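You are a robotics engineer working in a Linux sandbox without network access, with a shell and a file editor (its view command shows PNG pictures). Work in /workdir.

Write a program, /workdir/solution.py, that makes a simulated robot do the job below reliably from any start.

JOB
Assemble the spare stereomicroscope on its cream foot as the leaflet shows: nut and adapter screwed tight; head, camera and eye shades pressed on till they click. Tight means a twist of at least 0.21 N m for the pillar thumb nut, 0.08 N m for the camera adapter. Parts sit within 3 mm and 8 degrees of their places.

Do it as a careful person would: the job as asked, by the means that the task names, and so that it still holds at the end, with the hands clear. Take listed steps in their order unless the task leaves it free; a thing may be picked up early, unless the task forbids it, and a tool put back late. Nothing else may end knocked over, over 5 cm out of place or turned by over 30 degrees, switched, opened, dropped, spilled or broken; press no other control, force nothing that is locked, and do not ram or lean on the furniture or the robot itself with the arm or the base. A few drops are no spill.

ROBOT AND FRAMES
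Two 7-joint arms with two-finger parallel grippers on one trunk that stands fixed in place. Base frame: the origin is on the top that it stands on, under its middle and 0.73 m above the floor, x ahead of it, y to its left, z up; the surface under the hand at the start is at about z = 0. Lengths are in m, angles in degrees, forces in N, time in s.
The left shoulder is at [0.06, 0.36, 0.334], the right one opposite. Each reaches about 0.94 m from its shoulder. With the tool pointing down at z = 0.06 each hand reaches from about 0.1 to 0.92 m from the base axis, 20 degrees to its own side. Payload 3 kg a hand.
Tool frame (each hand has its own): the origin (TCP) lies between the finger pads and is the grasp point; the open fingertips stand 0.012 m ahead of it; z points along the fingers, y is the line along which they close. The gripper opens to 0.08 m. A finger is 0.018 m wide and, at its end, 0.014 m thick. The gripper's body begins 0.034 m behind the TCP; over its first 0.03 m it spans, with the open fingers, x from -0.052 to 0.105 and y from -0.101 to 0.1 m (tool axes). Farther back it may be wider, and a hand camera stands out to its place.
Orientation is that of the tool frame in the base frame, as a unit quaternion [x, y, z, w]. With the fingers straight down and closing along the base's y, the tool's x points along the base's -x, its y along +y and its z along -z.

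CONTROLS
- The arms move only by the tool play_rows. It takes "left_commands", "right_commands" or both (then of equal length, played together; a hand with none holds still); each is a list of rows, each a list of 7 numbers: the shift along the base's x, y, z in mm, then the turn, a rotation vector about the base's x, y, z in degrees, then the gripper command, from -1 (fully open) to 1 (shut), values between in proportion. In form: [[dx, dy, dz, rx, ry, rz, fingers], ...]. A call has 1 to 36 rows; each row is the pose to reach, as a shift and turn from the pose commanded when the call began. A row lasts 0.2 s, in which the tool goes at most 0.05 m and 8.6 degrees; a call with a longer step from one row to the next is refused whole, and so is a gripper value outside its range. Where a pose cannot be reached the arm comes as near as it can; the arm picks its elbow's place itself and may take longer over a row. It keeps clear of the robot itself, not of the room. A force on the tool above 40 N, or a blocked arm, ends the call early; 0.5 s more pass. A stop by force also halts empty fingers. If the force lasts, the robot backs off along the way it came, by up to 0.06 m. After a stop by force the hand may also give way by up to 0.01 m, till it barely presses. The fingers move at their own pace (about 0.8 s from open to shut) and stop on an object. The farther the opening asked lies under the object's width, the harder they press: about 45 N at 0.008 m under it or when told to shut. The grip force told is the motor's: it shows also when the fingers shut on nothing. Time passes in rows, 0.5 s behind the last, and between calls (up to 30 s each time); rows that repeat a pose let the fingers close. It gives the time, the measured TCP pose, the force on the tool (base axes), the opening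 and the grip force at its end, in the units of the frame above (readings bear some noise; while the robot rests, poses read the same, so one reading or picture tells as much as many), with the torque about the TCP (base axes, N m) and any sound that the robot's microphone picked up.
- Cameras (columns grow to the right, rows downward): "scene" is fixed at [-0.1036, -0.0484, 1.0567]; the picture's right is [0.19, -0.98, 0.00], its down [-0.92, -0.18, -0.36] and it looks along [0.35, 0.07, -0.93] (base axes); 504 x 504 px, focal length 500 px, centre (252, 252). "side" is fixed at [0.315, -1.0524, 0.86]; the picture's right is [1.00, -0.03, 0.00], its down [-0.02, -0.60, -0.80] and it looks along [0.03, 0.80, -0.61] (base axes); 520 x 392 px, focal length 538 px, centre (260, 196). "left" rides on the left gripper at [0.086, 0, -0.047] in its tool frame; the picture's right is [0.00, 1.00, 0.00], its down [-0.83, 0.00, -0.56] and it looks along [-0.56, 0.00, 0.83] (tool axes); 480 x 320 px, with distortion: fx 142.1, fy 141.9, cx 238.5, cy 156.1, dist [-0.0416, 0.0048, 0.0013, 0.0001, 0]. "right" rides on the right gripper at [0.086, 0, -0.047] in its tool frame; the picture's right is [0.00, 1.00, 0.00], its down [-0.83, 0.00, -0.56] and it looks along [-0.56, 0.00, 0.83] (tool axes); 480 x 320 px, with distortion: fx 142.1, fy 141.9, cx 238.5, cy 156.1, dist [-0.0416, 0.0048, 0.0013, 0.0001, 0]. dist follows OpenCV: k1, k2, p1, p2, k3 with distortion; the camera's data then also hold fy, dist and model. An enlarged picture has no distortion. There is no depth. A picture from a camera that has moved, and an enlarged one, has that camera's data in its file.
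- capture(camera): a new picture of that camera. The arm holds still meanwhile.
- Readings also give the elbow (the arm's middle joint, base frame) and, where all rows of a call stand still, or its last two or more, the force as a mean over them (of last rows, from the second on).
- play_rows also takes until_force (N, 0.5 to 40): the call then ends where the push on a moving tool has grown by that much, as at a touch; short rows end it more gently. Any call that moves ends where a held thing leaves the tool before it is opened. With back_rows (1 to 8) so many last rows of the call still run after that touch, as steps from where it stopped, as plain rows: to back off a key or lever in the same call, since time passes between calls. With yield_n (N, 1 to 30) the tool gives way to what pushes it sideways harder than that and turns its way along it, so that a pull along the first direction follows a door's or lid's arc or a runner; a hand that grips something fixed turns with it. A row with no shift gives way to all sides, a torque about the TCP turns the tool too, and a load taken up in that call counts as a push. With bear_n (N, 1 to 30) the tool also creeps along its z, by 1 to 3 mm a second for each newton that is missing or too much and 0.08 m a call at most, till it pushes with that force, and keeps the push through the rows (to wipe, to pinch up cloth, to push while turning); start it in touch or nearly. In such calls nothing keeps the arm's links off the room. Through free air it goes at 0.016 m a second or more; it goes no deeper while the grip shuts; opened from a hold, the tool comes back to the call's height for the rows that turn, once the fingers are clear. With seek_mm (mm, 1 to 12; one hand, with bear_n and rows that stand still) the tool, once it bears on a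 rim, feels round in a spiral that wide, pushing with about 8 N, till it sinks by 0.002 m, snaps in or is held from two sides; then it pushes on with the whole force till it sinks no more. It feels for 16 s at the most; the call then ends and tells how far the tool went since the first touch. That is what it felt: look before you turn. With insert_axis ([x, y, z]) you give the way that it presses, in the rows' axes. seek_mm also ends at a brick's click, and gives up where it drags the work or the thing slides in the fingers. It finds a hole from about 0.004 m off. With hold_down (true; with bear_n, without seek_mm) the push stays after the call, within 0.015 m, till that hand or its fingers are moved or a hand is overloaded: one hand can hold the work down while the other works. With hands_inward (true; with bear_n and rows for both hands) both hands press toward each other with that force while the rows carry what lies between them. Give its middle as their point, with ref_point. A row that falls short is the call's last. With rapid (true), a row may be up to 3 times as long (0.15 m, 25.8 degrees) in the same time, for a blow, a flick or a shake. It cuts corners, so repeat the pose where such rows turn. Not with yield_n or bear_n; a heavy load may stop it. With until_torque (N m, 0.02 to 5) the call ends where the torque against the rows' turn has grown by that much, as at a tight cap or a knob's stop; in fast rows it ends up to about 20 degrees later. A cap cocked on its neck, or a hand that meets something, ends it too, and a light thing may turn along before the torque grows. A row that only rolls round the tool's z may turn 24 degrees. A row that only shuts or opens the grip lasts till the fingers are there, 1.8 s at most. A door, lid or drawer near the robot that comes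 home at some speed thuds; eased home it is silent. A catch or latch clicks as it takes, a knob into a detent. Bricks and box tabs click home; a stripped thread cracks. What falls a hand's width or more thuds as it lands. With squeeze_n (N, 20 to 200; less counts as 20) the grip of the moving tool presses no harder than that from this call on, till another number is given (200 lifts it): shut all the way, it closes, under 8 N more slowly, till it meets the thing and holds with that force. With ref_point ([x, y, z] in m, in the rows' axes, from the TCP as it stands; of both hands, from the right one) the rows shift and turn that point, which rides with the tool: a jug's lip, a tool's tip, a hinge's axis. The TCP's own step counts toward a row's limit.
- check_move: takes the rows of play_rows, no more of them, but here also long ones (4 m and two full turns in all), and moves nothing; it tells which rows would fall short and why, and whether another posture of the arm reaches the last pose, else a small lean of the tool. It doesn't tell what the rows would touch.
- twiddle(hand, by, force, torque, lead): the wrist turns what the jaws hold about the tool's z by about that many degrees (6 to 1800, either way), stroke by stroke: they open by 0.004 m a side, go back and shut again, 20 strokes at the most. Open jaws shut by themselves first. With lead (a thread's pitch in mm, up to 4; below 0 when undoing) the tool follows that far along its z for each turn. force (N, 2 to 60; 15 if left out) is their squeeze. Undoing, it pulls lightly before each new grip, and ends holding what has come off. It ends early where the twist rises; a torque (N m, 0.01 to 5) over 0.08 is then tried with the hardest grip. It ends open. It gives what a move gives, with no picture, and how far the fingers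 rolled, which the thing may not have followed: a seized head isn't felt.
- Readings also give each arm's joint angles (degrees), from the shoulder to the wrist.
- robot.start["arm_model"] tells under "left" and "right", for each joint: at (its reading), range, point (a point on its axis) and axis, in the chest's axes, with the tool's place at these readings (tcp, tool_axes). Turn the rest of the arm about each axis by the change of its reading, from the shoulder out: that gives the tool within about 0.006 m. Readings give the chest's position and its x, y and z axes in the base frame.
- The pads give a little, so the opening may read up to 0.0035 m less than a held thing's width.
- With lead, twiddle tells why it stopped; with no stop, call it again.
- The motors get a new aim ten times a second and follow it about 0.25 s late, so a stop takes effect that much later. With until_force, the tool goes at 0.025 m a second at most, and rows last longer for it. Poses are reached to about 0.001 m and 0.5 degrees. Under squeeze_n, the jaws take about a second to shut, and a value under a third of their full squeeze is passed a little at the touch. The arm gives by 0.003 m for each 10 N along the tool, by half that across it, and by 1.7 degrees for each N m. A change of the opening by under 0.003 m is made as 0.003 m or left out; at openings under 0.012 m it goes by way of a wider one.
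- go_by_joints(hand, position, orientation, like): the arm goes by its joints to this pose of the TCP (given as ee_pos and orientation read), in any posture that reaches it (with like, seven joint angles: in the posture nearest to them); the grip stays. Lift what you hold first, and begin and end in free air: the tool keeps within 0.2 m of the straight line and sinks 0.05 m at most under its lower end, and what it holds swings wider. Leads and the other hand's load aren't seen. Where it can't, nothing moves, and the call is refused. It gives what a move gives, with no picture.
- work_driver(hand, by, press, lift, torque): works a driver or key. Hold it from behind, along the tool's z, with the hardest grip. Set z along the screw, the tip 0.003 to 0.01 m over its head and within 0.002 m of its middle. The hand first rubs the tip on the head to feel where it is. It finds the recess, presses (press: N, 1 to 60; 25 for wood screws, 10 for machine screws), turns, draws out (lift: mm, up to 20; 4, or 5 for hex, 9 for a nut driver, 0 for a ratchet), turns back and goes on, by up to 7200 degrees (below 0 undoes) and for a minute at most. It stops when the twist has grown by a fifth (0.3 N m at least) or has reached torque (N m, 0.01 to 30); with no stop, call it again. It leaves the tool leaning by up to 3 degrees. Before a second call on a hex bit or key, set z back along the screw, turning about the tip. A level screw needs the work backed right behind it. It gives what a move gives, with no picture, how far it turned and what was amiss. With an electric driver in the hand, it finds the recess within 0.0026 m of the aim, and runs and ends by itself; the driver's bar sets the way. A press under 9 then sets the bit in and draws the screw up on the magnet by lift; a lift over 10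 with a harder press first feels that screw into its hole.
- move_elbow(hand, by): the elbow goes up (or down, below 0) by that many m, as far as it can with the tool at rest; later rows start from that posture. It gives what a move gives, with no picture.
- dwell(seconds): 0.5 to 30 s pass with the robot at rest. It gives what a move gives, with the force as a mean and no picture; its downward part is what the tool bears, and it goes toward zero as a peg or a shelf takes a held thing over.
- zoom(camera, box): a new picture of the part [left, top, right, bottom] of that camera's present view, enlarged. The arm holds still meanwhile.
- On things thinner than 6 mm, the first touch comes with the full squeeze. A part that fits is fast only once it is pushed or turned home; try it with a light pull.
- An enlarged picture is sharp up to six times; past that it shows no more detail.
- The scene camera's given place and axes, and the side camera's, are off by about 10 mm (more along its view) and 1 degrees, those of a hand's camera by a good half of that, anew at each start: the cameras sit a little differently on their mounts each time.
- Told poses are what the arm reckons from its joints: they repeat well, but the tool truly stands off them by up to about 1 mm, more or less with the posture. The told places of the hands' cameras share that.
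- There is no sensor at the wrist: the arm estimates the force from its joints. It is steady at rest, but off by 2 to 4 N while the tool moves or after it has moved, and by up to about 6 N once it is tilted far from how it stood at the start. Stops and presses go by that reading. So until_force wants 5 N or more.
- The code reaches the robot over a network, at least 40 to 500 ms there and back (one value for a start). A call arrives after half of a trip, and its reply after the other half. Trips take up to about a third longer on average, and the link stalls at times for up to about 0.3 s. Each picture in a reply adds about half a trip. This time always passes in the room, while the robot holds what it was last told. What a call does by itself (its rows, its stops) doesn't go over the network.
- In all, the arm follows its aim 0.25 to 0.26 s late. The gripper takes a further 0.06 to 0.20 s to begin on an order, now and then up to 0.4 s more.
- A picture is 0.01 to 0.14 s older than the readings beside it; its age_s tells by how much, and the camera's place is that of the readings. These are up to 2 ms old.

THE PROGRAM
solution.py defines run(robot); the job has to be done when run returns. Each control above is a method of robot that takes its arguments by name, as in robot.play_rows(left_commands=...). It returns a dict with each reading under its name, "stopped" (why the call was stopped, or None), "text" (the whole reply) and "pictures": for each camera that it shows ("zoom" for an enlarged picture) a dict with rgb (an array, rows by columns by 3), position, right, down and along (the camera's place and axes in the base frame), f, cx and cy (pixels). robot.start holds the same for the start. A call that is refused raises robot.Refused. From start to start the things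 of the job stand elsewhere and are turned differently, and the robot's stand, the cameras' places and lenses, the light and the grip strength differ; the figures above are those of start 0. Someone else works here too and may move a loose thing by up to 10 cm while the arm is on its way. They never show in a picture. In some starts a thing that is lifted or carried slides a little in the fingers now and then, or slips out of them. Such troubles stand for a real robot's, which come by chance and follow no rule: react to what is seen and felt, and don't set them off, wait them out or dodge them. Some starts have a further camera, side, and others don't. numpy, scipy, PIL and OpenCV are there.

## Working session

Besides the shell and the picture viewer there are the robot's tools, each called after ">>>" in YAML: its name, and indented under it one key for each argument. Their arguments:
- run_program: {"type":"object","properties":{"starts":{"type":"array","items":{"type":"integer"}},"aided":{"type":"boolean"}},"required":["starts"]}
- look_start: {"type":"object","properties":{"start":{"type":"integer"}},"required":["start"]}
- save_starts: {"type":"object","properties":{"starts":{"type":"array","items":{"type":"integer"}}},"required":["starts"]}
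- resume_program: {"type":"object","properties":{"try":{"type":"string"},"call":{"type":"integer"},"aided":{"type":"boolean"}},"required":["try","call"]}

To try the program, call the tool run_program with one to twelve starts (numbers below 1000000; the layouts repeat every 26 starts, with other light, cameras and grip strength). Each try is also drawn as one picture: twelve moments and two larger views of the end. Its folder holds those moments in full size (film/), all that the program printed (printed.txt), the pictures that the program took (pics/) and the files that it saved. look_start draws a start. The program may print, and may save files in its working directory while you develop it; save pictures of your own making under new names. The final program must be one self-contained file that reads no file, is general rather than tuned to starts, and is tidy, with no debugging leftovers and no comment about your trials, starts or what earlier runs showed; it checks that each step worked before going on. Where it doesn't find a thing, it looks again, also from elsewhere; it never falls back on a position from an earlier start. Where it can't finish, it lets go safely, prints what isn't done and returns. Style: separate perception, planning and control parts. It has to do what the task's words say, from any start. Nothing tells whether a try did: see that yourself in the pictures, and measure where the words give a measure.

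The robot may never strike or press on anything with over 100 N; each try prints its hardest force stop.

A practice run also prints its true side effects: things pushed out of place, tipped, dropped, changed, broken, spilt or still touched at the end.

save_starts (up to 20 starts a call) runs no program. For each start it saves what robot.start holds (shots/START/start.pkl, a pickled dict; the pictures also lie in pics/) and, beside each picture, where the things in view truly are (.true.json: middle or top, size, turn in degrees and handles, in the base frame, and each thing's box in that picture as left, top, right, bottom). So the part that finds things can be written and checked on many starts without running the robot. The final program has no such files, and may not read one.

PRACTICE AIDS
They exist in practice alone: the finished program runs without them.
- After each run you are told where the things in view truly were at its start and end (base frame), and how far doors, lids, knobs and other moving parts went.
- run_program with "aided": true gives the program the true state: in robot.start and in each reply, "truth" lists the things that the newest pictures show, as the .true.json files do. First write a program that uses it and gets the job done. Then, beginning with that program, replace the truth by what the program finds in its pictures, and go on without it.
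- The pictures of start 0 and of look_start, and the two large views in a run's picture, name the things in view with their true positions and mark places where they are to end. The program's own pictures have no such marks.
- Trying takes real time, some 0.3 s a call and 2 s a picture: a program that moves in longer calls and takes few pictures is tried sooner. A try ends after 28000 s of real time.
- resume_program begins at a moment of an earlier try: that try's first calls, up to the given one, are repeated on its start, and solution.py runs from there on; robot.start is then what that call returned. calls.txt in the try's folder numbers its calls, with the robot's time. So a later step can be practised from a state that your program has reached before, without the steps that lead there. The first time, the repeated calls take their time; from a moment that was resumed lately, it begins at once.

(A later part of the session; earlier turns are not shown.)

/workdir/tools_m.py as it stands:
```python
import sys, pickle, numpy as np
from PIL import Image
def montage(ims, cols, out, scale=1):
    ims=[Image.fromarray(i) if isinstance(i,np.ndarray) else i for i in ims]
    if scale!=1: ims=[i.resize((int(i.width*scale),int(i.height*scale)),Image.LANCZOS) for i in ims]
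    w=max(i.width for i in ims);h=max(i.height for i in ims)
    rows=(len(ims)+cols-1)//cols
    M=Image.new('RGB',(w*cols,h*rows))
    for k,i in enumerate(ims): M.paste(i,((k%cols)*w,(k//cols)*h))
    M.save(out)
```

>>> run_program:
  starts: [62,63,64,65,66,67,68,69]

```text
start 62: the program ran to its end; ended at 4016 s after 2037 calls; force stops 3, the hardest at 40 N; side effects: none; picture: runs/088_start62/film.png
truly, at the start (base frame, m): microscope foot middle [0.295, -0.072, 0.076], turned -89.0 degrees; stage disc middle [0.149, -0.026, 0.005], turned 161.0 degrees; stage clip middle [0.253, 0.212, 0.009], turned -109.0 degrees; stage clip middle [0.376, 0.049, 0.009], turned 80.0 degrees; stop collar middle [0.299, 0.307, 0.012], turned -53.0 degrees; focus arm middle [0.438, 0.269, 0.024], turned -132.0 degrees; blue focus wheel middle [0.431, -0.007, 0.01], turned 87.0 degrees; blue focus wheel middle [0.146, 0.204, 0.01], turned -176.0 degrees; yellow-banded light ring middle [0.3, 0.127, 0.018], turned -76.0 degrees; zoom objective middle [0.364, -0.354, 0.044], turned 127.0 degrees; ribbed zoom ring middle [0.458, -0.267, 0.01], turned 97.0 degrees; eyepiece middle [0.109, -0.109, 0.025], turned 112.0 degrees; eyepiece middle [0.265, -0.335, 0.025], turned -150.0 degrees; pillar thumb nut middle [0.468, -0.186, 0.01], turned -72.0 degrees; binocular head middle [0.276, -0.226, 0.035], turned -95.0 degrees; camera adapter middle [0.52, -0.38, 0.015], turned -156.0 degrees
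truly, at the end (base frame, m): microscope foot middle [0.297, -0.107, 0.076], turned -89.0 degrees; stage disc middle [0.27, -0.106, 0.021], turned -93.0 degrees; stage clip middle [0.278, -0.07, 0.029], turned -88.0 degrees; stage clip middle [0.279, -0.143, 0.029], turned 91.0 degrees; stop collar middle [0.354, -0.105, 0.078], turned 91.0 degrees; focus arm middle [0.306, -0.106, 0.114], turned -89.0 degrees; blue focus wheel middle [0.354, -0.137, 0.116], turned 1.0 degrees; blue focus wheel middle [0.354, -0.073, 0.116], turned 1.0 degrees; yellow-banded light ring middle [0.27, -0.106, 0.12], turned -31.0 degrees; zoom objective middle [0.269, -0.107, 0.138], turned -57.0 degrees; ribbed zoom ring middle [0.27, -0.106, 0.158], turned 9.0 degrees; eyepiece middle [0.235, -0.078, 0.236], turned -16.0 degrees; eyepiece middle [0.237, -0.138, 0.236], turned -89.0 degrees; pillar thumb nut middle [0.354, -0.106, 0.147], turned 135.0 degrees; binocular head middle [0.263, -0.107, 0.203], turned -88.0 degrees; camera adapter middle [0.282, -0.106, 0.229], turned -162.0 degrees
zoom objective: the left arm was held up: stopped in row 4 (left hand): the held thing left the tool; the commanded pose is now the measured one
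eyepiece: the left arm has no free way
eyepiece: the right arm was held up: stopped in row 7 (right hand): the held thing left the tool; the commanded pose is now the measured one
eyepiece: the left arm has no free way
eyepiece: the right arm was held up: stopped in row 6 (right hand): the held thing left the tool; the commanded pose is now the measured one
eye shade: the right arm was held up: stopped in row 3 (right hand): the held thing left the tool; the commanded pose is now the measured one
eye shade: the left arm was held up: stopped in row 5 (left hand): the held thing left the tool; the commanded pose is now the measured one
eye shade: the eye shade gets no nearer to its seat
eye shade: the fingers closed to 8 mm, which does not fit the eye shade
eye shade: the eye shade is not to be seen on its seat
eye shade: the eye shade is not to be seen on its seat
eye shade: the eye shade is not to be seen on its seat
The microscope is assembled.

start 63: the program ran to its end; ended at 1835 s after 974 calls; force stops 0; side effects: none; picture: runs/088_start63/film.png
truly, at the start (base frame, m): microscope foot middle [0.327, -0.059, 0.076], turned -93.0 degrees; stage disc middle [0.293, 0.185, 0.005], turned -147.0 degrees; stage clip middle [0.095, 0.163, 0.009], turned -99.0 degrees; stage clip middle [0.351, 0.311, 0.009], turned -65.0 degrees; stop collar middle [0.189, 0.253, 0.012], turned -15.0 degrees; focus arm middle [0.46, 0.356, 0.024], turned -157.0 degrees; blue focus wheel middle [0.084, 0.099, 0.01], turned 83.0 degrees; blue focus wheel middle [0.437, 0.243, 0.01], turned 4.0 degrees; yellow-banded light ring middle [0.21, 0.085, 0.018], turned 127.0 degrees; zoom objective middle [0.217, -0.365, 0.044], turned -124.0 degrees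; ribbed zoom ring middle [0.367, -0.22, 0.01], turned -117.0 degrees; eyepiece middle [0.189, -0.088, 0.025], turned 18.0 degrees; eyepiece middle [0.384, 0.12, 0.025], turned -121.0 degrees; pillar thumb nut middle [0.37, 0.236, 0.01], turned -170.0 degrees; binocular head middle [0.453, -0.348, 0.035], turned 78.0 degrees; camera adapter middle [0.276, -0.221, 0.015], turned 86.0 degrees
truly, at the end (base frame, m): microscope foot middle [0.327, -0.059, 0.076], turned -93.0 degrees; stage disc middle [0.301, -0.057, 0.021], turned -14.0 degrees; stage clip middle [0.31, -0.022, 0.029], turned -93.0 degrees; stage clip middle [0.307, -0.094, 0.029], turned 86.0 degrees; stop collar middle [0.384, -0.061, 0.078], turned 87.0 degrees; focus arm middle [0.336, -0.059, 0.114], turned -93.0 degrees; blue focus wheel middle [0.386, -0.029, 0.116], turned -3.0 degrees; blue focus wheel middle [0.383, -0.093, 0.116], turned -3.0 degrees; yellow-banded light ring middle [0.3, -0.057, 0.12], turned 77.0 degrees; zoom objective middle [0.3, -0.057, 0.138], turned 112.0 degrees; ribbed zoom ring middle [0.3, -0.057, 0.158], turned -166.0 degrees; eyepiece middle [0.268, -0.025, 0.236], turned 133.0 degrees; eyepiece middle [0.265, -0.085, 0.236], turned 143.0 degrees; pillar thumb nut middle [0.384, -0.061, 0.147], turned 18.0 degrees; binocular head middle [0.293, -0.057, 0.203], turned -93.0 degrees; camera adapter middle [0.313, -0.058, 0.229], turned 161.0 degrees
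stage clip: the stage clip sits 0 mm high and 5 degrees off
zoom objective: the zoom objective sits 5 mm high and 0 degrees off
camera: the camera is not where it was
The microscope is assembled.

start 64: the program ran to its end; ended at 2735 s after 1323 calls; force stops 0; side effects: none; picture: runs/088_start64/film.png
truly, at the start (base frame, m): microscope foot middle [0.373, 0.128, 0.076], turned -84.0 degrees; stage disc middle [0.353, 0.466, 0.005], turned -74.0 degrees; stage clip middle [0.236, 0.163, 0.009], turned 111.0 degrees; stage clip middle [0.086, 0.138, 0.009], turned -149.0 degrees; stop collar middle [0.275, 0.592, 0.012], turned -9.0 degrees; focus arm middle [0.382, 0.363, 0.024], turned 82.0 degrees; blue focus wheel middle [0.349, 0.257, 0.01], turned -124.0 degrees; blue focus wheel middle [0.432, 0.464, 0.01], turned 129.0 degrees; yellow-banded light ring middle [0.157, 0.067, 0.018], turned -20.0 degrees; zoom objective middle [0.262, -0.012, 0.044], turned -12.0 degrees; ribbed zoom ring middle [0.352, -0.276, 0.01], turned 122.0 degrees; eyepiece middle [0.497, -0.183, 0.025], turned -65.0 degrees; eyepiece middle [0.267, -0.151, 0.025], turned -55.0 degrees; pillar thumb nut middle [0.162, 0.223, 0.01], turned 6.0 degrees; binocular head middle [0.396, -0.031, 0.035], turned 22.0 degrees; camera adapter middle [0.546, -0.25, 0.015], turned -156.0 degrees
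truly, at the end (base frame, m): microscope foot middle [0.35, 0.11, 0.076], turned -84.0 degrees; stage disc middle [0.323, 0.107, 0.021], turned 111.0 degrees; stage clip middle [0.335, 0.072, 0.029], turned 95.0 degrees; stage clip middle [0.328, 0.144, 0.029], turned -83.0 degrees; stop collar middle [0.407, 0.115, 0.078], turned -84.0 degrees; focus arm middle [0.359, 0.11, 0.114], turned -84.0 degrees; blue focus wheel middle [0.41, 0.083, 0.116], turned -174.0 degrees; blue focus wheel middle [0.404, 0.147, 0.116], turned -174.0 degrees; yellow-banded light ring middle [0.322, 0.107, 0.12], turned 118.0 degrees; zoom objective middle [0.322, 0.107, 0.138], turned -113.0 degrees; ribbed zoom ring middle [0.322, 0.107, 0.158], turned 36.0 degrees; eyepiece middle [0.291, 0.075, 0.236], turned -164.0 degrees; eyepiece middle [0.286, 0.134, 0.236], turned -82.0 degrees; pillar thumb nut middle [0.407, 0.115, 0.147], turned -103.0 degrees; binocular head middle [0.315, 0.107, 0.203], turned -86.0 degrees; camera adapter middle [0.335, 0.108, 0.229], turned -161.0 degrees
Looking over the bench: the microscope's foot is not to be seen
Looking over the bench: the microscope's foot is not to be seen
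focus arm: the right arm was held up: stopped in row 5 (right hand): the held thing left the tool; the commanded pose is now the measured one
The microscope is assembled.

start 65: the program ran to its end; ended at 2252 s after 1096 calls; force stops 0; side effects: none; picture: runs/088_start65/film.png
truly, at the start (base frame, m): microscope foot middle [0.339, 0.097, 0.076], turned -89.0 degrees; stage disc middle [0.332, 0.283, 0.005], turned -27.0 degrees; stage clip middle [0.066, 0.238, 0.009], turned 139.0 degrees; stage clip middle [0.285, 0.383, 0.009], turned 48.0 degrees; stop collar middle [0.119, 0.143, 0.012], turned 137.0 degrees; focus arm middle [0.449, 0.44, 0.024], turned 16.0 degrees; blue focus wheel middle [0.295, 0.528, 0.01], turned 161.0 degrees; blue focus wheel middle [0.208, 0.35, 0.01], turned -8.0 degrees; yellow-banded light ring middle [0.136, 0.007, 0.018], turned -85.0 degrees; zoom objective middle [0.167, -0.122, 0.044], turned -77.0 degrees; ribbed zoom ring middle [0.185, -0.21, 0.01], turned -90.0 degrees; eyepiece middle [0.099, -0.059, 0.025], turned -166.0 degrees; eyepiece middle [0.252, -0.216, 0.025], turned -17.0 degrees; pillar thumb nut middle [0.214, 0.01, 0.01], turned 165.0 degrees; binocular head middle [0.317, -0.051, 0.035], turned -53.0 degrees; camera adapter middle [0.33, -0.276, 0.015], turned 70.0 degrees
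truly, at the end (base frame, m): microscope foot middle [0.339, 0.098, 0.076], turned -89.0 degrees; stage disc middle [0.312, 0.097, 0.021], turned 109.0 degrees; stage clip middle [0.32, 0.134, 0.029], turned -90.0 degrees; stage clip middle [0.321, 0.062, 0.029], turned 91.0 degrees; stop collar middle [0.397, 0.098, 0.078], turned 90.0 degrees; focus arm middle [0.348, 0.099, 0.114], turned -90.0 degrees; blue focus wheel middle [0.396, 0.066, 0.116], turned 180.0 degrees; blue focus wheel middle [0.397, 0.13, 0.116], turned 180.0 degrees; yellow-banded light ring middle [0.312, 0.098, 0.12], turned -45.0 degrees; zoom objective middle [0.311, 0.098, 0.138], turned 178.0 degrees; ribbed zoom ring middle [0.311, 0.098, 0.158], turned -105.0 degrees; eyepiece middle [0.278, 0.128, 0.236], turned -119.0 degrees; eyepiece middle [0.278, 0.068, 0.236], turned -24.0 degrees; pillar thumb nut middle [0.396, 0.098, 0.147], turned -8.0 degrees; binocular head middle [0.304, 0.098, 0.203], turned -90.0 degrees; camera adapter middle [0.324, 0.098, 0.229], turned -149.0 degrees
focus wheel: the focus wheel sits 3 mm high and 0 degrees off
focus wheel: the focus wheel sits 3 mm high and 0 degrees off
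light ring: the right arm was held up: stopped in row 7 (right hand): the held thing left the tool; the commanded pose is now the measured one
binocular head: the left arm was held up: stopped in row 7 (left hand): the held thing left the tool; the commanded pose is now the measured one
The microscope is assembled.

start 66: the program ran to its end; ended at 1605 s after 836 calls; force stops 0; side effects: none; picture: runs/088_start66/film.png
truly, at the start (base frame, m): microscope foot middle [0.318, 0.204, 0.076], turned 88.0 degrees; stage clip middle [0.222, 0.368, 0.009], turned 4.0 degrees; stage clip middle [0.144, 0.462, 0.009], turned 64.0 degrees; stop collar middle [0.35, 0.501, 0.012], turned -144.0 degrees; focus arm middle [0.351, 0.379, 0.024], turned 6.0 degrees; blue focus wheel middle [0.313, 0.623, 0.01], turned -160.0 degrees; blue focus wheel middle [0.278, 0.541, 0.01], turned -34.0 degrees; yellow-banded light ring middle [0.151, 0.187, 0.018], turned 118.0 degrees; zoom objective middle [0.29, -0.067, 0.044], turned 51.0 degrees; ribbed zoom ring middle [0.148, -0.154, 0.01], turned 58.0 degrees; eyepiece middle [0.518, -0.189, 0.025], turned -42.0 degrees; eyepiece middle [0.177, 0.089, 0.025], turned -124.0 degrees; pillar thumb nut middle [0.267, 0.415, 0.01], turned -110.0 degrees; binocular head middle [0.332, 0.056, 0.035], turned -117.0 degrees; camera adapter middle [0.498, -0.036, 0.015], turned -49.0 degrees; red camera module middle [0.097, -0.075, 0.017], turned -99.0 degrees
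truly, at the end (base frame, m): microscope foot middle [0.317, 0.205, 0.076], turned 88.0 degrees; stage disc middle [0.344, 0.204, 0.021], turned 11.0 degrees; stage clip middle [0.337, 0.24, 0.029], turned -91.0 degrees; stage clip middle [0.335, 0.168, 0.029], turned 89.0 degrees; stop collar middle [0.26, 0.206, 0.078], turned 88.0 degrees; focus arm middle [0.308, 0.205, 0.114], turned 88.0 degrees; blue focus wheel middle [0.261, 0.239, 0.116], turned -2.0 degrees; blue focus wheel middle [0.259, 0.174, 0.116], turned -2.0 degrees; yellow-banded light ring middle [0.344, 0.204, 0.12], turned -91.0 degrees; zoom objective middle [0.344, 0.203, 0.138], turned 139.0 degrees; ribbed zoom ring middle [0.344, 0.203, 0.158], turned -3.0 degrees; eyepiece middle [0.378, 0.232, 0.236], turned 49.0 degrees; eyepiece middle [0.376, 0.172, 0.236], turned -39.0 degrees; pillar thumb nut middle [0.26, 0.206, 0.147], turned 116.0 degrees; binocular head middle [0.351, 0.203, 0.203], turned 88.0 degrees; camera adapter middle [0.331, 0.204, 0.229], turned 179.0 degrees
The microscope is assembled.

start 67: the program ran to its end; ended at 1585 s after 803 calls; force stops 1, the hardest at 40 N; side effects: none; picture: runs/088_start67/film.png
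truly, at the start (base frame, m): microscope foot middle [0.37, -0.016, 0.076], turned -75.0 degrees; stage disc middle [0.281, 0.187, 0.005], turned -94.0 degrees; stage clip middle [0.334, 0.277, 0.009], turned -178.0 degrees; stage clip middle [0.143, 0.244, 0.009], turned -178.0 degrees; stop collar middle [0.516, 0.296, 0.012], turned 106.0 degrees; focus arm middle [0.44, 0.163, 0.024], turned 4.0 degrees; blue focus wheel middle [0.162, 0.132, 0.01], turned 43.0 degrees; blue focus wheel middle [0.314, 0.369, 0.01], turned 23.0 degrees; yellow-banded light ring middle [0.185, 0.011, 0.018], turned -77.0 degrees; zoom objective middle [0.266, -0.251, 0.044], turned -74.0 degrees; ribbed zoom ring middle [0.159, -0.261, 0.01], turned 23.0 degrees; eyepiece middle [0.446, -0.347, 0.025], turned -33.0 degrees; eyepiece middle [0.318, -0.394, 0.025], turned 16.0 degrees; pillar thumb nut middle [0.351, 0.185, 0.01], turned 175.0 degrees; binocular head middle [0.392, -0.234, 0.035], turned 8.0 degrees; camera adapter middle [0.195, -0.073, 0.015], turned -107.0 degrees
truly, at the end (base frame, m): microscope foot middle [0.371, -0.016, 0.076], turned -75.0 degrees; stage disc middle [0.345, -0.023, 0.021], turned 11.0 degrees; stage clip middle [0.362, -0.056, 0.029], turned 105.0 degrees; stage clip middle [0.343, 0.014, 0.029], turned -74.0 degrees; stop collar middle [0.426, -0.001, 0.078], turned 105.0 degrees; focus arm middle [0.379, -0.015, 0.114], turned -74.0 degrees; blue focus wheel middle [0.434, -0.033, 0.116], turned -164.0 degrees; blue focus wheel middle [0.417, 0.029, 0.116], turned 16.0 degrees; yellow-banded light ring middle [0.345, -0.024, 0.12], turned 60.0 degrees; zoom objective middle [0.344, -0.024, 0.138], turned -30.0 degrees; ribbed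 zoom ring middle [0.345, -0.024, 0.158], turned 7.0 degrees; eyepiece middle [0.319, -0.061, 0.236], turned 59.0 degrees; eyepiece middle [0.305, -0.003, 0.236], turned -88.0 degrees; pillar thumb nut middle [0.426, -0.002, 0.147], turned 48.0 degrees; binocular head middle [0.338, -0.025, 0.203], turned -76.0 degrees; camera adapter middle [0.357, -0.021, 0.229], turned -152.0 degrees
The microscope is assembled.

start 68: the program ran to its end; ended at 1830 s after 848 calls; force stops 0; side effects: none; picture: runs/088_start68/film.png
truly, at the start (base frame, m): microscope foot middle [0.311, -0.007, 0.076], turned 91.0 degrees; stage disc middle [0.144, 0.24, 0.005], turned 13.0 degrees; stage clip middle [0.278, 0.25, 0.009], turned 37.0 degrees; stage clip middle [0.357, 0.262, 0.009], turned -109.0 degrees; stop collar middle [0.434, -0.161, 0.012], turned -71.0 degrees; focus arm middle [0.308, 0.164, 0.024], turned -81.0 degrees; blue focus wheel middle [0.523, 0.305, 0.01], turned 177.0 degrees; blue focus wheel middle [0.308, 0.332, 0.01], turned 149.0 degrees; yellow-banded light ring middle [0.18, -0.263, 0.018], turned 172.0 degrees; zoom objective middle [0.119, 0.016, 0.044], turned 58.0 degrees; ribbed zoom ring middle [0.269, -0.356, 0.01], turned -133.0 degrees; eyepiece middle [0.291, -0.266, 0.025], turned 78.0 degrees; eyepiece middle [0.423, -0.244, 0.025], turned -42.0 degrees; pillar thumb nut middle [0.208, 0.355, 0.01], turned -40.0 degrees; binocular head middle [0.291, -0.166, 0.035], turned -63.0 degrees; camera adapter middle [0.458, -0.031, 0.015], turned 39.0 degrees
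truly, at the end (base frame, m): microscope foot middle [0.311, -0.007, 0.076], turned 91.0 degrees; stage disc middle [0.338, -0.006, 0.021], turned 103.0 degrees; stage clip middle [0.33, -0.043, 0.029], turned 90.0 degrees; stage clip middle [0.329, 0.03, 0.029], turned -88.0 degrees; stop collar middle [0.254, -0.007, 0.078], turned 91.0 degrees; focus arm middle [0.302, -0.007, 0.114], turned 91.0 degrees; blue focus wheel middle [0.253, 0.024, 0.116], turned -179.0 degrees; blue focus wheel middle [0.254, -0.04, 0.116], turned -179.0 degrees; yellow-banded light ring middle [0.338, -0.007, 0.12], turned 148.0 degrees; ribbed zoom ring middle [0.338, -0.006, 0.158], turned -41.0 degrees; eyepiece middle [0.372, -0.036, 0.236], turned 81.0 degrees; eyepiece middle [0.371, 0.024, 0.236], turned 150.0 degrees; pillar thumb nut middle [0.254, -0.008, 0.147], turned 31.0 degrees; binocular head middle [0.345, -0.006, 0.203], turned 91.0 degrees; camera adapter middle [0.325, -0.007, 0.229], turned -35.0 degrees; red camera module middle [0.325, -0.007, 0.259], turned 154.0 degrees
camera: the camera is not where it was
The microscope is assembled.

start 69: the program ran to its end; ended at 1808 s after 1028 calls; force stops 0; side effects: none; picture: runs/088_start69/film.png
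truly, at the start (base frame, m): microscope foot middle [0.341, -0.05, 0.076], turned -89.0 degrees; stage disc middle [0.192, 0.027, 0.005], turned 95.0 degrees; stage clip middle [0.117, 0.018, 0.009], turned 120.0 degrees; stage clip middle [0.295, 0.184, 0.009], turned -137.0 degrees; stop collar middle [0.347, 0.085, 0.012], turned -147.0 degrees; focus arm middle [0.369, 0.282, 0.024], turned -87.0 degrees; blue focus wheel middle [0.282, 0.116, 0.01], turned 136.0 degrees; blue focus wheel middle [0.082, 0.176, 0.01], turned -162.0 degrees; yellow-banded light ring middle [0.192, -0.118, 0.018], turned -51.0 degrees; zoom objective middle [0.253, -0.472, 0.044], turned -161.0 degrees; ribbed zoom ring middle [0.22, -0.353, 0.01], turned 21.0 degrees; eyepiece middle [0.201, -0.039, 0.025], turned -21.0 degrees; eyepiece middle [0.394, -0.28, 0.025], turned 19.0 degrees; pillar thumb nut middle [0.225, 0.254, 0.01], turned -76.0 degrees; binocular head middle [0.296, -0.246, 0.035], turned -74.0 degrees; camera adapter middle [0.409, -0.169, 0.015], turned 84.0 degrees
truly, at the end (base frame, m): microscope foot middle [0.347, -0.021, 0.076], turned -87.0 degrees; stage disc middle [0.32, -0.022, 0.021], turned 172.0 degrees; stage clip middle [0.33, -0.058, 0.029], turned 93.0 degrees; focus arm middle [0.356, -0.02, 0.114], turned -87.0 degrees; blue focus wheel middle [0.405, -0.05, 0.116], turned 3.0 degrees; blue focus wheel middle [0.402, 0.014, 0.116], turned -177.0 degrees; yellow-banded light ring middle [0.319, -0.022, 0.12], turned 25.0 degrees; zoom objective middle [0.319, -0.022, 0.138], turned 69.0 degrees; ribbed zoom ring middle [0.319, -0.022, 0.158], turned 156.0 degrees; eyepiece middle [0.284, 0.006, 0.236], turned -64.0 degrees; eyepiece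 middle [0.287, -0.054, 0.236], turned -70.0 degrees; pillar thumb nut middle [0.404, -0.018, 0.147], turned 74.0 degrees; binocular head middle [0.312, -0.023, 0.203], turned -87.0 degrees; camera adapter middle [0.332, -0.022, 0.229], turned 154.0 degrees; red camera module middle [0.332, -0.021, 0.259], turned 164.0 degrees; green eye shade middle [0.271, 0.005, 0.258], turned 8.0 degrees
light ring: the left arm was held up: stopped in row 6 (left hand): the held thing left the tool; the commanded pose is now the measured one
zoom objective: the right arm was held up: stopped in row 7 (right hand): the held thing left the tool; the commanded pose is now the measured one
The microscope is assembled.
```

```bash
cd /workdir && cat dev/ends.py && python3 dev/ends.py 088
```

```text
# ends.py RUN : the last hand-camera views of the head in each try of a run (log build), or the film's last frame
import sys,glob,re; sys.path.insert(0,'/workdir')
from tools_m import montage
import cv2,numpy as np
ims=[]
for d in sorted(glob.glob(f'/workdir/runs/{int(sys.argv[1]):03d}_start*')):
    zs=sorted(glob.glob(d+'/pics/*zoom*.png'),key=lambda f:int(re.search(r'/(\d+)_[^/]*$',f).group(1)))
    for f in zs[-2:]:
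        im=cv2.imread(f)[...,::-1]; im=cv2.resize(im,(390,260),interpolation=cv2.INTER_AREA); im=np.ascontiguousarray(np.clip(255*(im/255*1.2)**.75,0,255).astype('u1'))
        cv2.putText(im,d.split('start')[1],(4,18),0,.7,(255,255,0),2); ims.append(im)
montage(ims,4,'/workdir/m.png'); print(len(ims))
16
```

View /workdir/m.png

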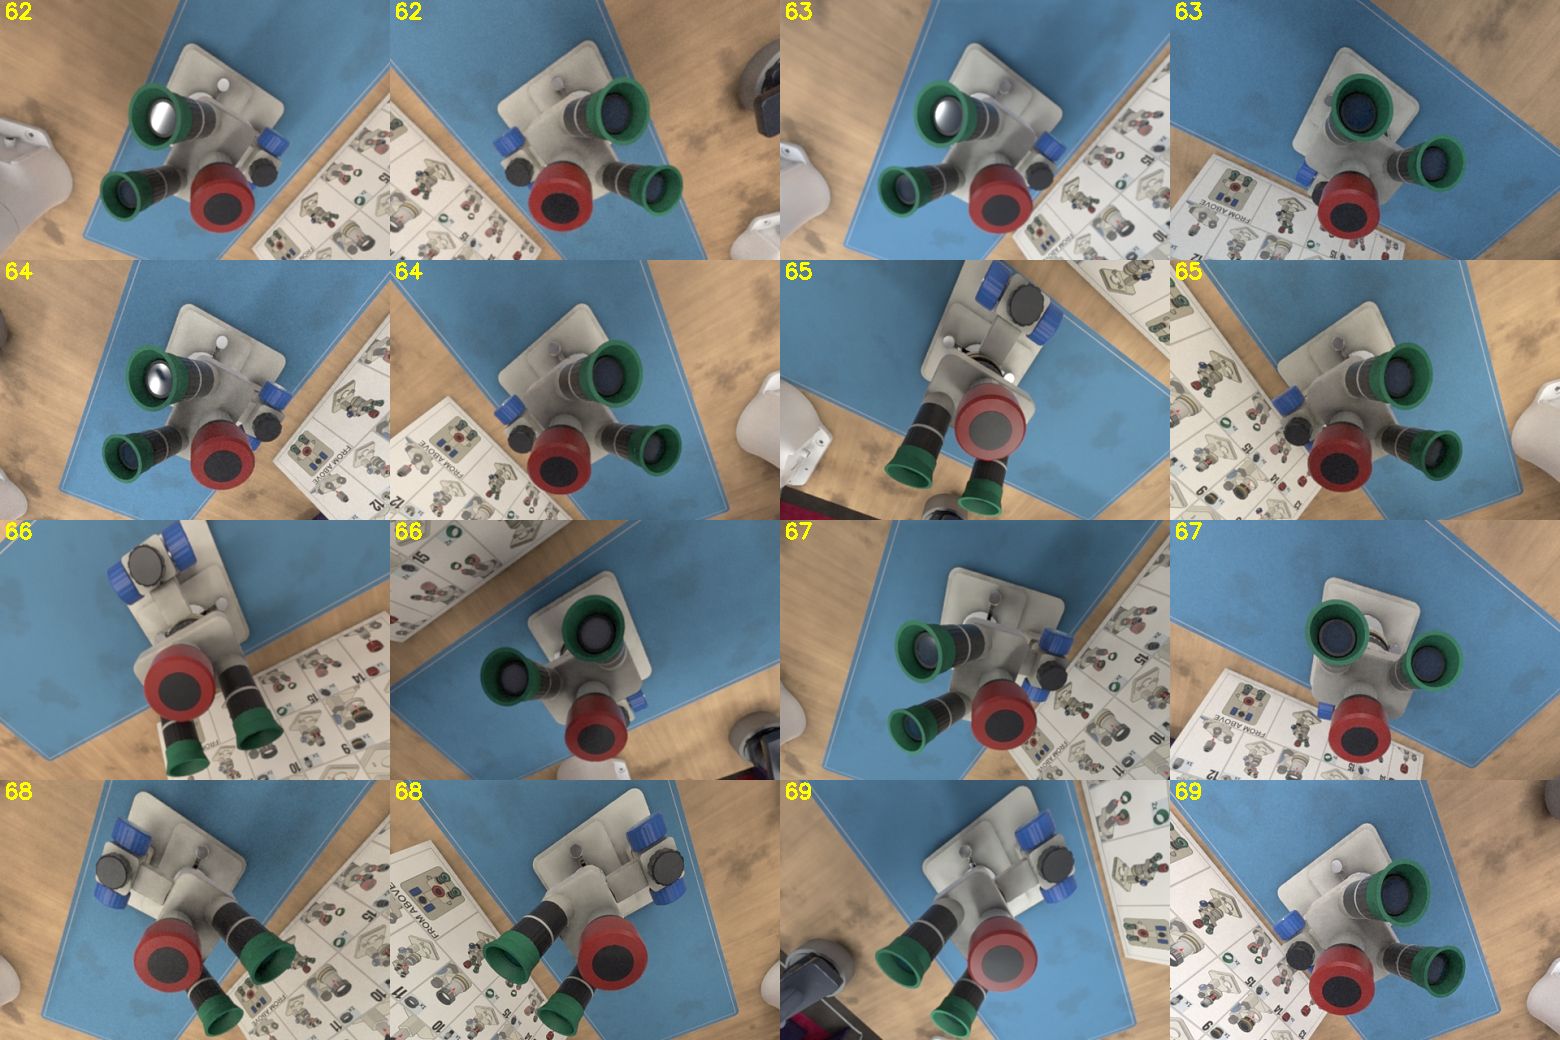

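```bash
cd /workdir && ls runs/088_start64 | head -20; head -5 runs/088_start64/calls.txt | cut -c1-220; for d in runs/088_start*; do echo $d $(grep -c -i "torque asked" $d/calls.txt) $(grep -c -i "click\|snap" $d/calls.txt); done; sed -n 175,344p src/j_observer.py
```

```text
calls.txt
film
film.png
pics
printed.txt
solution.py
1 1.8 s play_rows
2 3.8 s play_rows
3 8.2 s play_rows
4 9.6 s go_by_joints
5 11.4 s play_rows
runs/088_start62 0 0
runs/088_start63 0 0
runs/088_start64 0 0
runs/088_start65 0 0
runs/088_start66 0 0
runs/088_start67 0 0
runs/088_start68 0 0
runs/088_start69 0 0


def unseen(height):
    return box((0.12, -1, 0), (1, 1, height))


class Surveyor:
    """Finds out what is on the bench, at first and whenever a part has gone astray."""

    def __init__(self, mover, observer):
        self.mover, self.bench, self.observer, self.cameras = mover, mover.bench, observer, observer.cameras
        self.top, self.places = None, itertools.cycle(OTHER_PLACES)

    def scan(self, stations=STATIONS, offset=(0, 0, 0)):
        """Pairs of a hand and its sheet, one for each station that an empty hand can reach."""
        sheets = []
        for hand, eye, lean, low, high in stations:
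            camera = self.cameras[hand]
            if not self.mover.loads[hand] and self.mover.visit(hand, [camera.aimed(np.add(eye, offset), 0, 0, 0, lean)]):
                links = [solid for arm in self.mover.arms.values() for solid in arm_solids(arm.kinematics, arm.posture)]
                sheets.append((hand, camera.scan(low, high, [link for link in links if link.at[2, 3] < eye[2] - 0.1])))
        return sheets

    def overviews(self, sheets):
        return [self.cameras[hand].overview(sheet) for hand, sheet in sheets]

    def find_easel(self, views, spot, reach, turns):
        finder = Finder(views, [Part(STAND, np.eye(4))] + self.bench.fitted, self.top)
        merit, pose = finder.locate(EASEL, np.eye(4), spot, reach, turns)
        if merit > 0:
            self.bench.fixtures[1:] = [Part(EASEL, pose)]

    def find_foot(self, views):
        """The foot in the view that shows it best, or None. Before calibration the views do not agree."""
        found = [candidate for view in views for finder in [Finder([view], self.bench.fixtures, self.top)]
                 for spot, radius in finder.blobs() for candidate in finder.candidates([FOOT], spot, radius, False)
                 if finder.in_sight(candidate[1])]
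        return max(found, key=lambda candidate: candidate[0], default=(0, None))[1]

    def follow_microscope(self, views, least):
        """Looks for the foot, with all that is on it, within a shove of where it was. Tells whether it has moved by
        more than `least`."""
        self.bench.reseat()
        foot = self.bench.foot
        whole, turns = joined(self.bench.fitted, foot.pose), heading(foot.pose) + np.arange(-42, 43, 7)
        finder = Finder(views, self.bench.fixtures, self.top)
        merit, pose = finder.locate(whole.kind, np.eye(4), foot.pose[:2, 3], 0.12, turns)
        change, ends = levelled(pose) @ inverse(foot.pose), [foot.pose @ mm(y=y) for y in (-80, 80)]
        moved = merit > 0.15 and max(gap(change @ end, end) for end in ends) > least
        if moved:
            self.bench.move_from(foot, change)
        return moved

    def measure_foot(self):
        """Looks where a shove has left the foot."""
        if not self.follow_microscope(self.overviews(self.scan(STATIONS[2::3])), 0):
            raise Surprise("the microscope is not where it was pushed")

    def sight_foot(self, hand, bearing, slant, lean, distance, roughly):
        """The view and the fit of the foot from one side; None if the hand cannot get there."""
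        camera, foot = self.cameras[hand], self.bench.foot
        if not self.mover.visit(hand, [camera.aimed(foot.centre - 0.03 * UP, distance + more, bearing + aside, slant, lean)
                                       for more in (0, 0.05) for aside in (0, -20, 20)]):
            return None
        view = camera.look(foot.centre - 0.02 * UP, 0.12)
        depths, swings = (range(-18, 19, 9), range(-4, 5, 2)) if roughly else ((-6, 0, 6), (0,))
        poses = [along(foot.pose @ turn(z=swing), view.pose[:3, 2], depth * MM) for depth in depths for swing in swings]
        fit = refine([view], FOOT.solids, search(view, FOOT.solids, poses, 0.025).pose, (8, 8, 15, 2, 2, 2))
        return view, refine([view], FOOT.solids, fit.pose, (8, 8, 15, 2, 2, 2))

    def calibrate(self, hand):
        """Calibrates a camera on the foot. Tells whether the foot stayed in one place meanwhile."""
        camera, sightings = self.cameras[hand], []
        middle = [station for station in STATIONS if station[0] == hand][-1]
        for side in FOOT_VIEWS:
            view, fit = self.sight_foot(hand, *side, not sightings) or (None, None)
            if fit and fit.support > 0.3:
                sightings.append(camera.sighting(view, fit))
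                if camera.calibrate(sightings, self.bench.foot) > 5 * MM:
                    camera.calibrate(sightings[-1:], self.bench.foot)
                    return False
            elif fit and self.follow_microscope(self.overviews(self.scan([middle])), 0.02):
                return False
        if len(sightings) < 3:
            raise Trouble(f"the {hand} camera did not see the foot from enough sides")
        return True

    def first_look(self):
        """Scans the table till the foot is found. Where no wall has been seen yet, the arms go no farther out than
        they stood. Returns the sheets and the foot."""
        low, high = self.mover.room_taken()
        sheets, views = [], []
        for offset in OTHER_PLACES:
            for station in STATIONS:
                self.bench.room = [unseen(0.3)] + walls(low, np.maximum(high, (0.7, 0)))
                for hand, sheet in self.scan([station], offset):
                    sheets.append((hand, sheet))
                    views.append(self.cameras[hand].overview(sheet))
                    self.top = bench_top(views)
                    low, high = np.minimum(low, self.top[0]), np.maximum(high, self.top[1])
            if views:
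                self.find_easel(views, (self.top[1, 0] - 0.21, 0.05), 0.3, np.arange(-24, 25, 6))
                foot = self.find_foot(views)
                if foot:
                    return sheets, foot
        raise Trouble("the microscope's foot is not to be seen")

    def explore(self):
        """Finds the walls, the leaflet and the foot, calibrates the cameras on the foot, and finds the parts."""
        self.bench.fitted = []
        sheets, foot = self.first_look()
        self.bench.fitted, first_place = [foot], foot.pose
        self.bench.room = [unseen(0.14)] + walls(*self.top)
        for hand in reversed(HANDS):
            if not any(self.calibrate(hand) for _ in range(4)):
                raise Trouble("the microscope's foot does not stay in one place")
        views = self.overviews(self.scan() if gap(foot.pose, first_place) > 0.025 else sheets)
        self.top = bench_top(views)
        for easel in self.bench.fixtures[1:]:
            self.find_easel(views, easel.pose[:2, 3], 0.05, heading(easel.pose) + np.arange(-8, 9, 4))
        self.bench.room = walls(*self.top)
        self.bench.loose = Finder(views, self.bench.parts(), self.top).gather(self.missing())

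    def known(self):
        return self.bench.parts() + [load.part for load in self.mover.loads.values() if load]

    def missing(self):
        """The kinds of the parts whose places are not known."""
        return list((Counter(step.kind for step in LEAFLET) - Counter(part.kind for part in self.known())).elements())

    def try_spot(self, kind, spot):
        """Takes a close look at a spot, if a part of this kind is still missing."""
        if kind in self.missing():
            self.bench.loose.append(Part(kind, shift(*self.bench.floor_under(np.append(spot, 0))) @ kind.usual_rest))
            self.observer.examine(self.bench.loose[-1], 0.025)

    def search_foot(self, views, kind):
        """Looks for a part on the foot's top and close round it."""
        foot = self.bench.foot
        pillar = Part(Kind("pillar", FOOT.solids[3:]), foot.pose)
        finder = Finder(views, self.bench.parts(foot) + [pillar], self.top)
        for height, reach in ((FOOT_SIZE[2], 0.08), (0, 0.12)):
            merit, pose = max((finder.locate(kind, shift(z=height) @ rest, foot.pose[:2, 3], reach) for rest in kind.rests),
                              key=lambda fit: fit[0])
            if merit > 0:
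                self.try_spot(kind, transform(pose, kind.centre)[:2])

    def update(self, views):
        """Forgets the parts that the views show to be gone, and looks for all that are missing."""
        finder = Finder(views, self.bench.fixtures + self.bench.fitted, self.top)
        self.bench.loose = [part for part in self.bench.loose if not finder.in_sight(part) or finder.confirms(part)]
        finder.note(self.bench.loose)
        found = finder.gather(self.missing(), any_rest=True)
        self.bench.loose += found
        for part in found:
            self.observer.examine(part, 0.012)
        for kind in dict.fromkeys(self.missing()):
            for spot in finder.leftovers(kind)[:3]:
                self.try_spot(kind, spot)
            if kind in self.missing():
                self.search_foot(views, kind)

    def review(self):
        """Scans the table again, each time from other places."""
        views = self.overviews(self.scan(offset=next(self.places)))
        if views:
            self.follow_microscope(views, 6 * MM)
            self.update(views)
```

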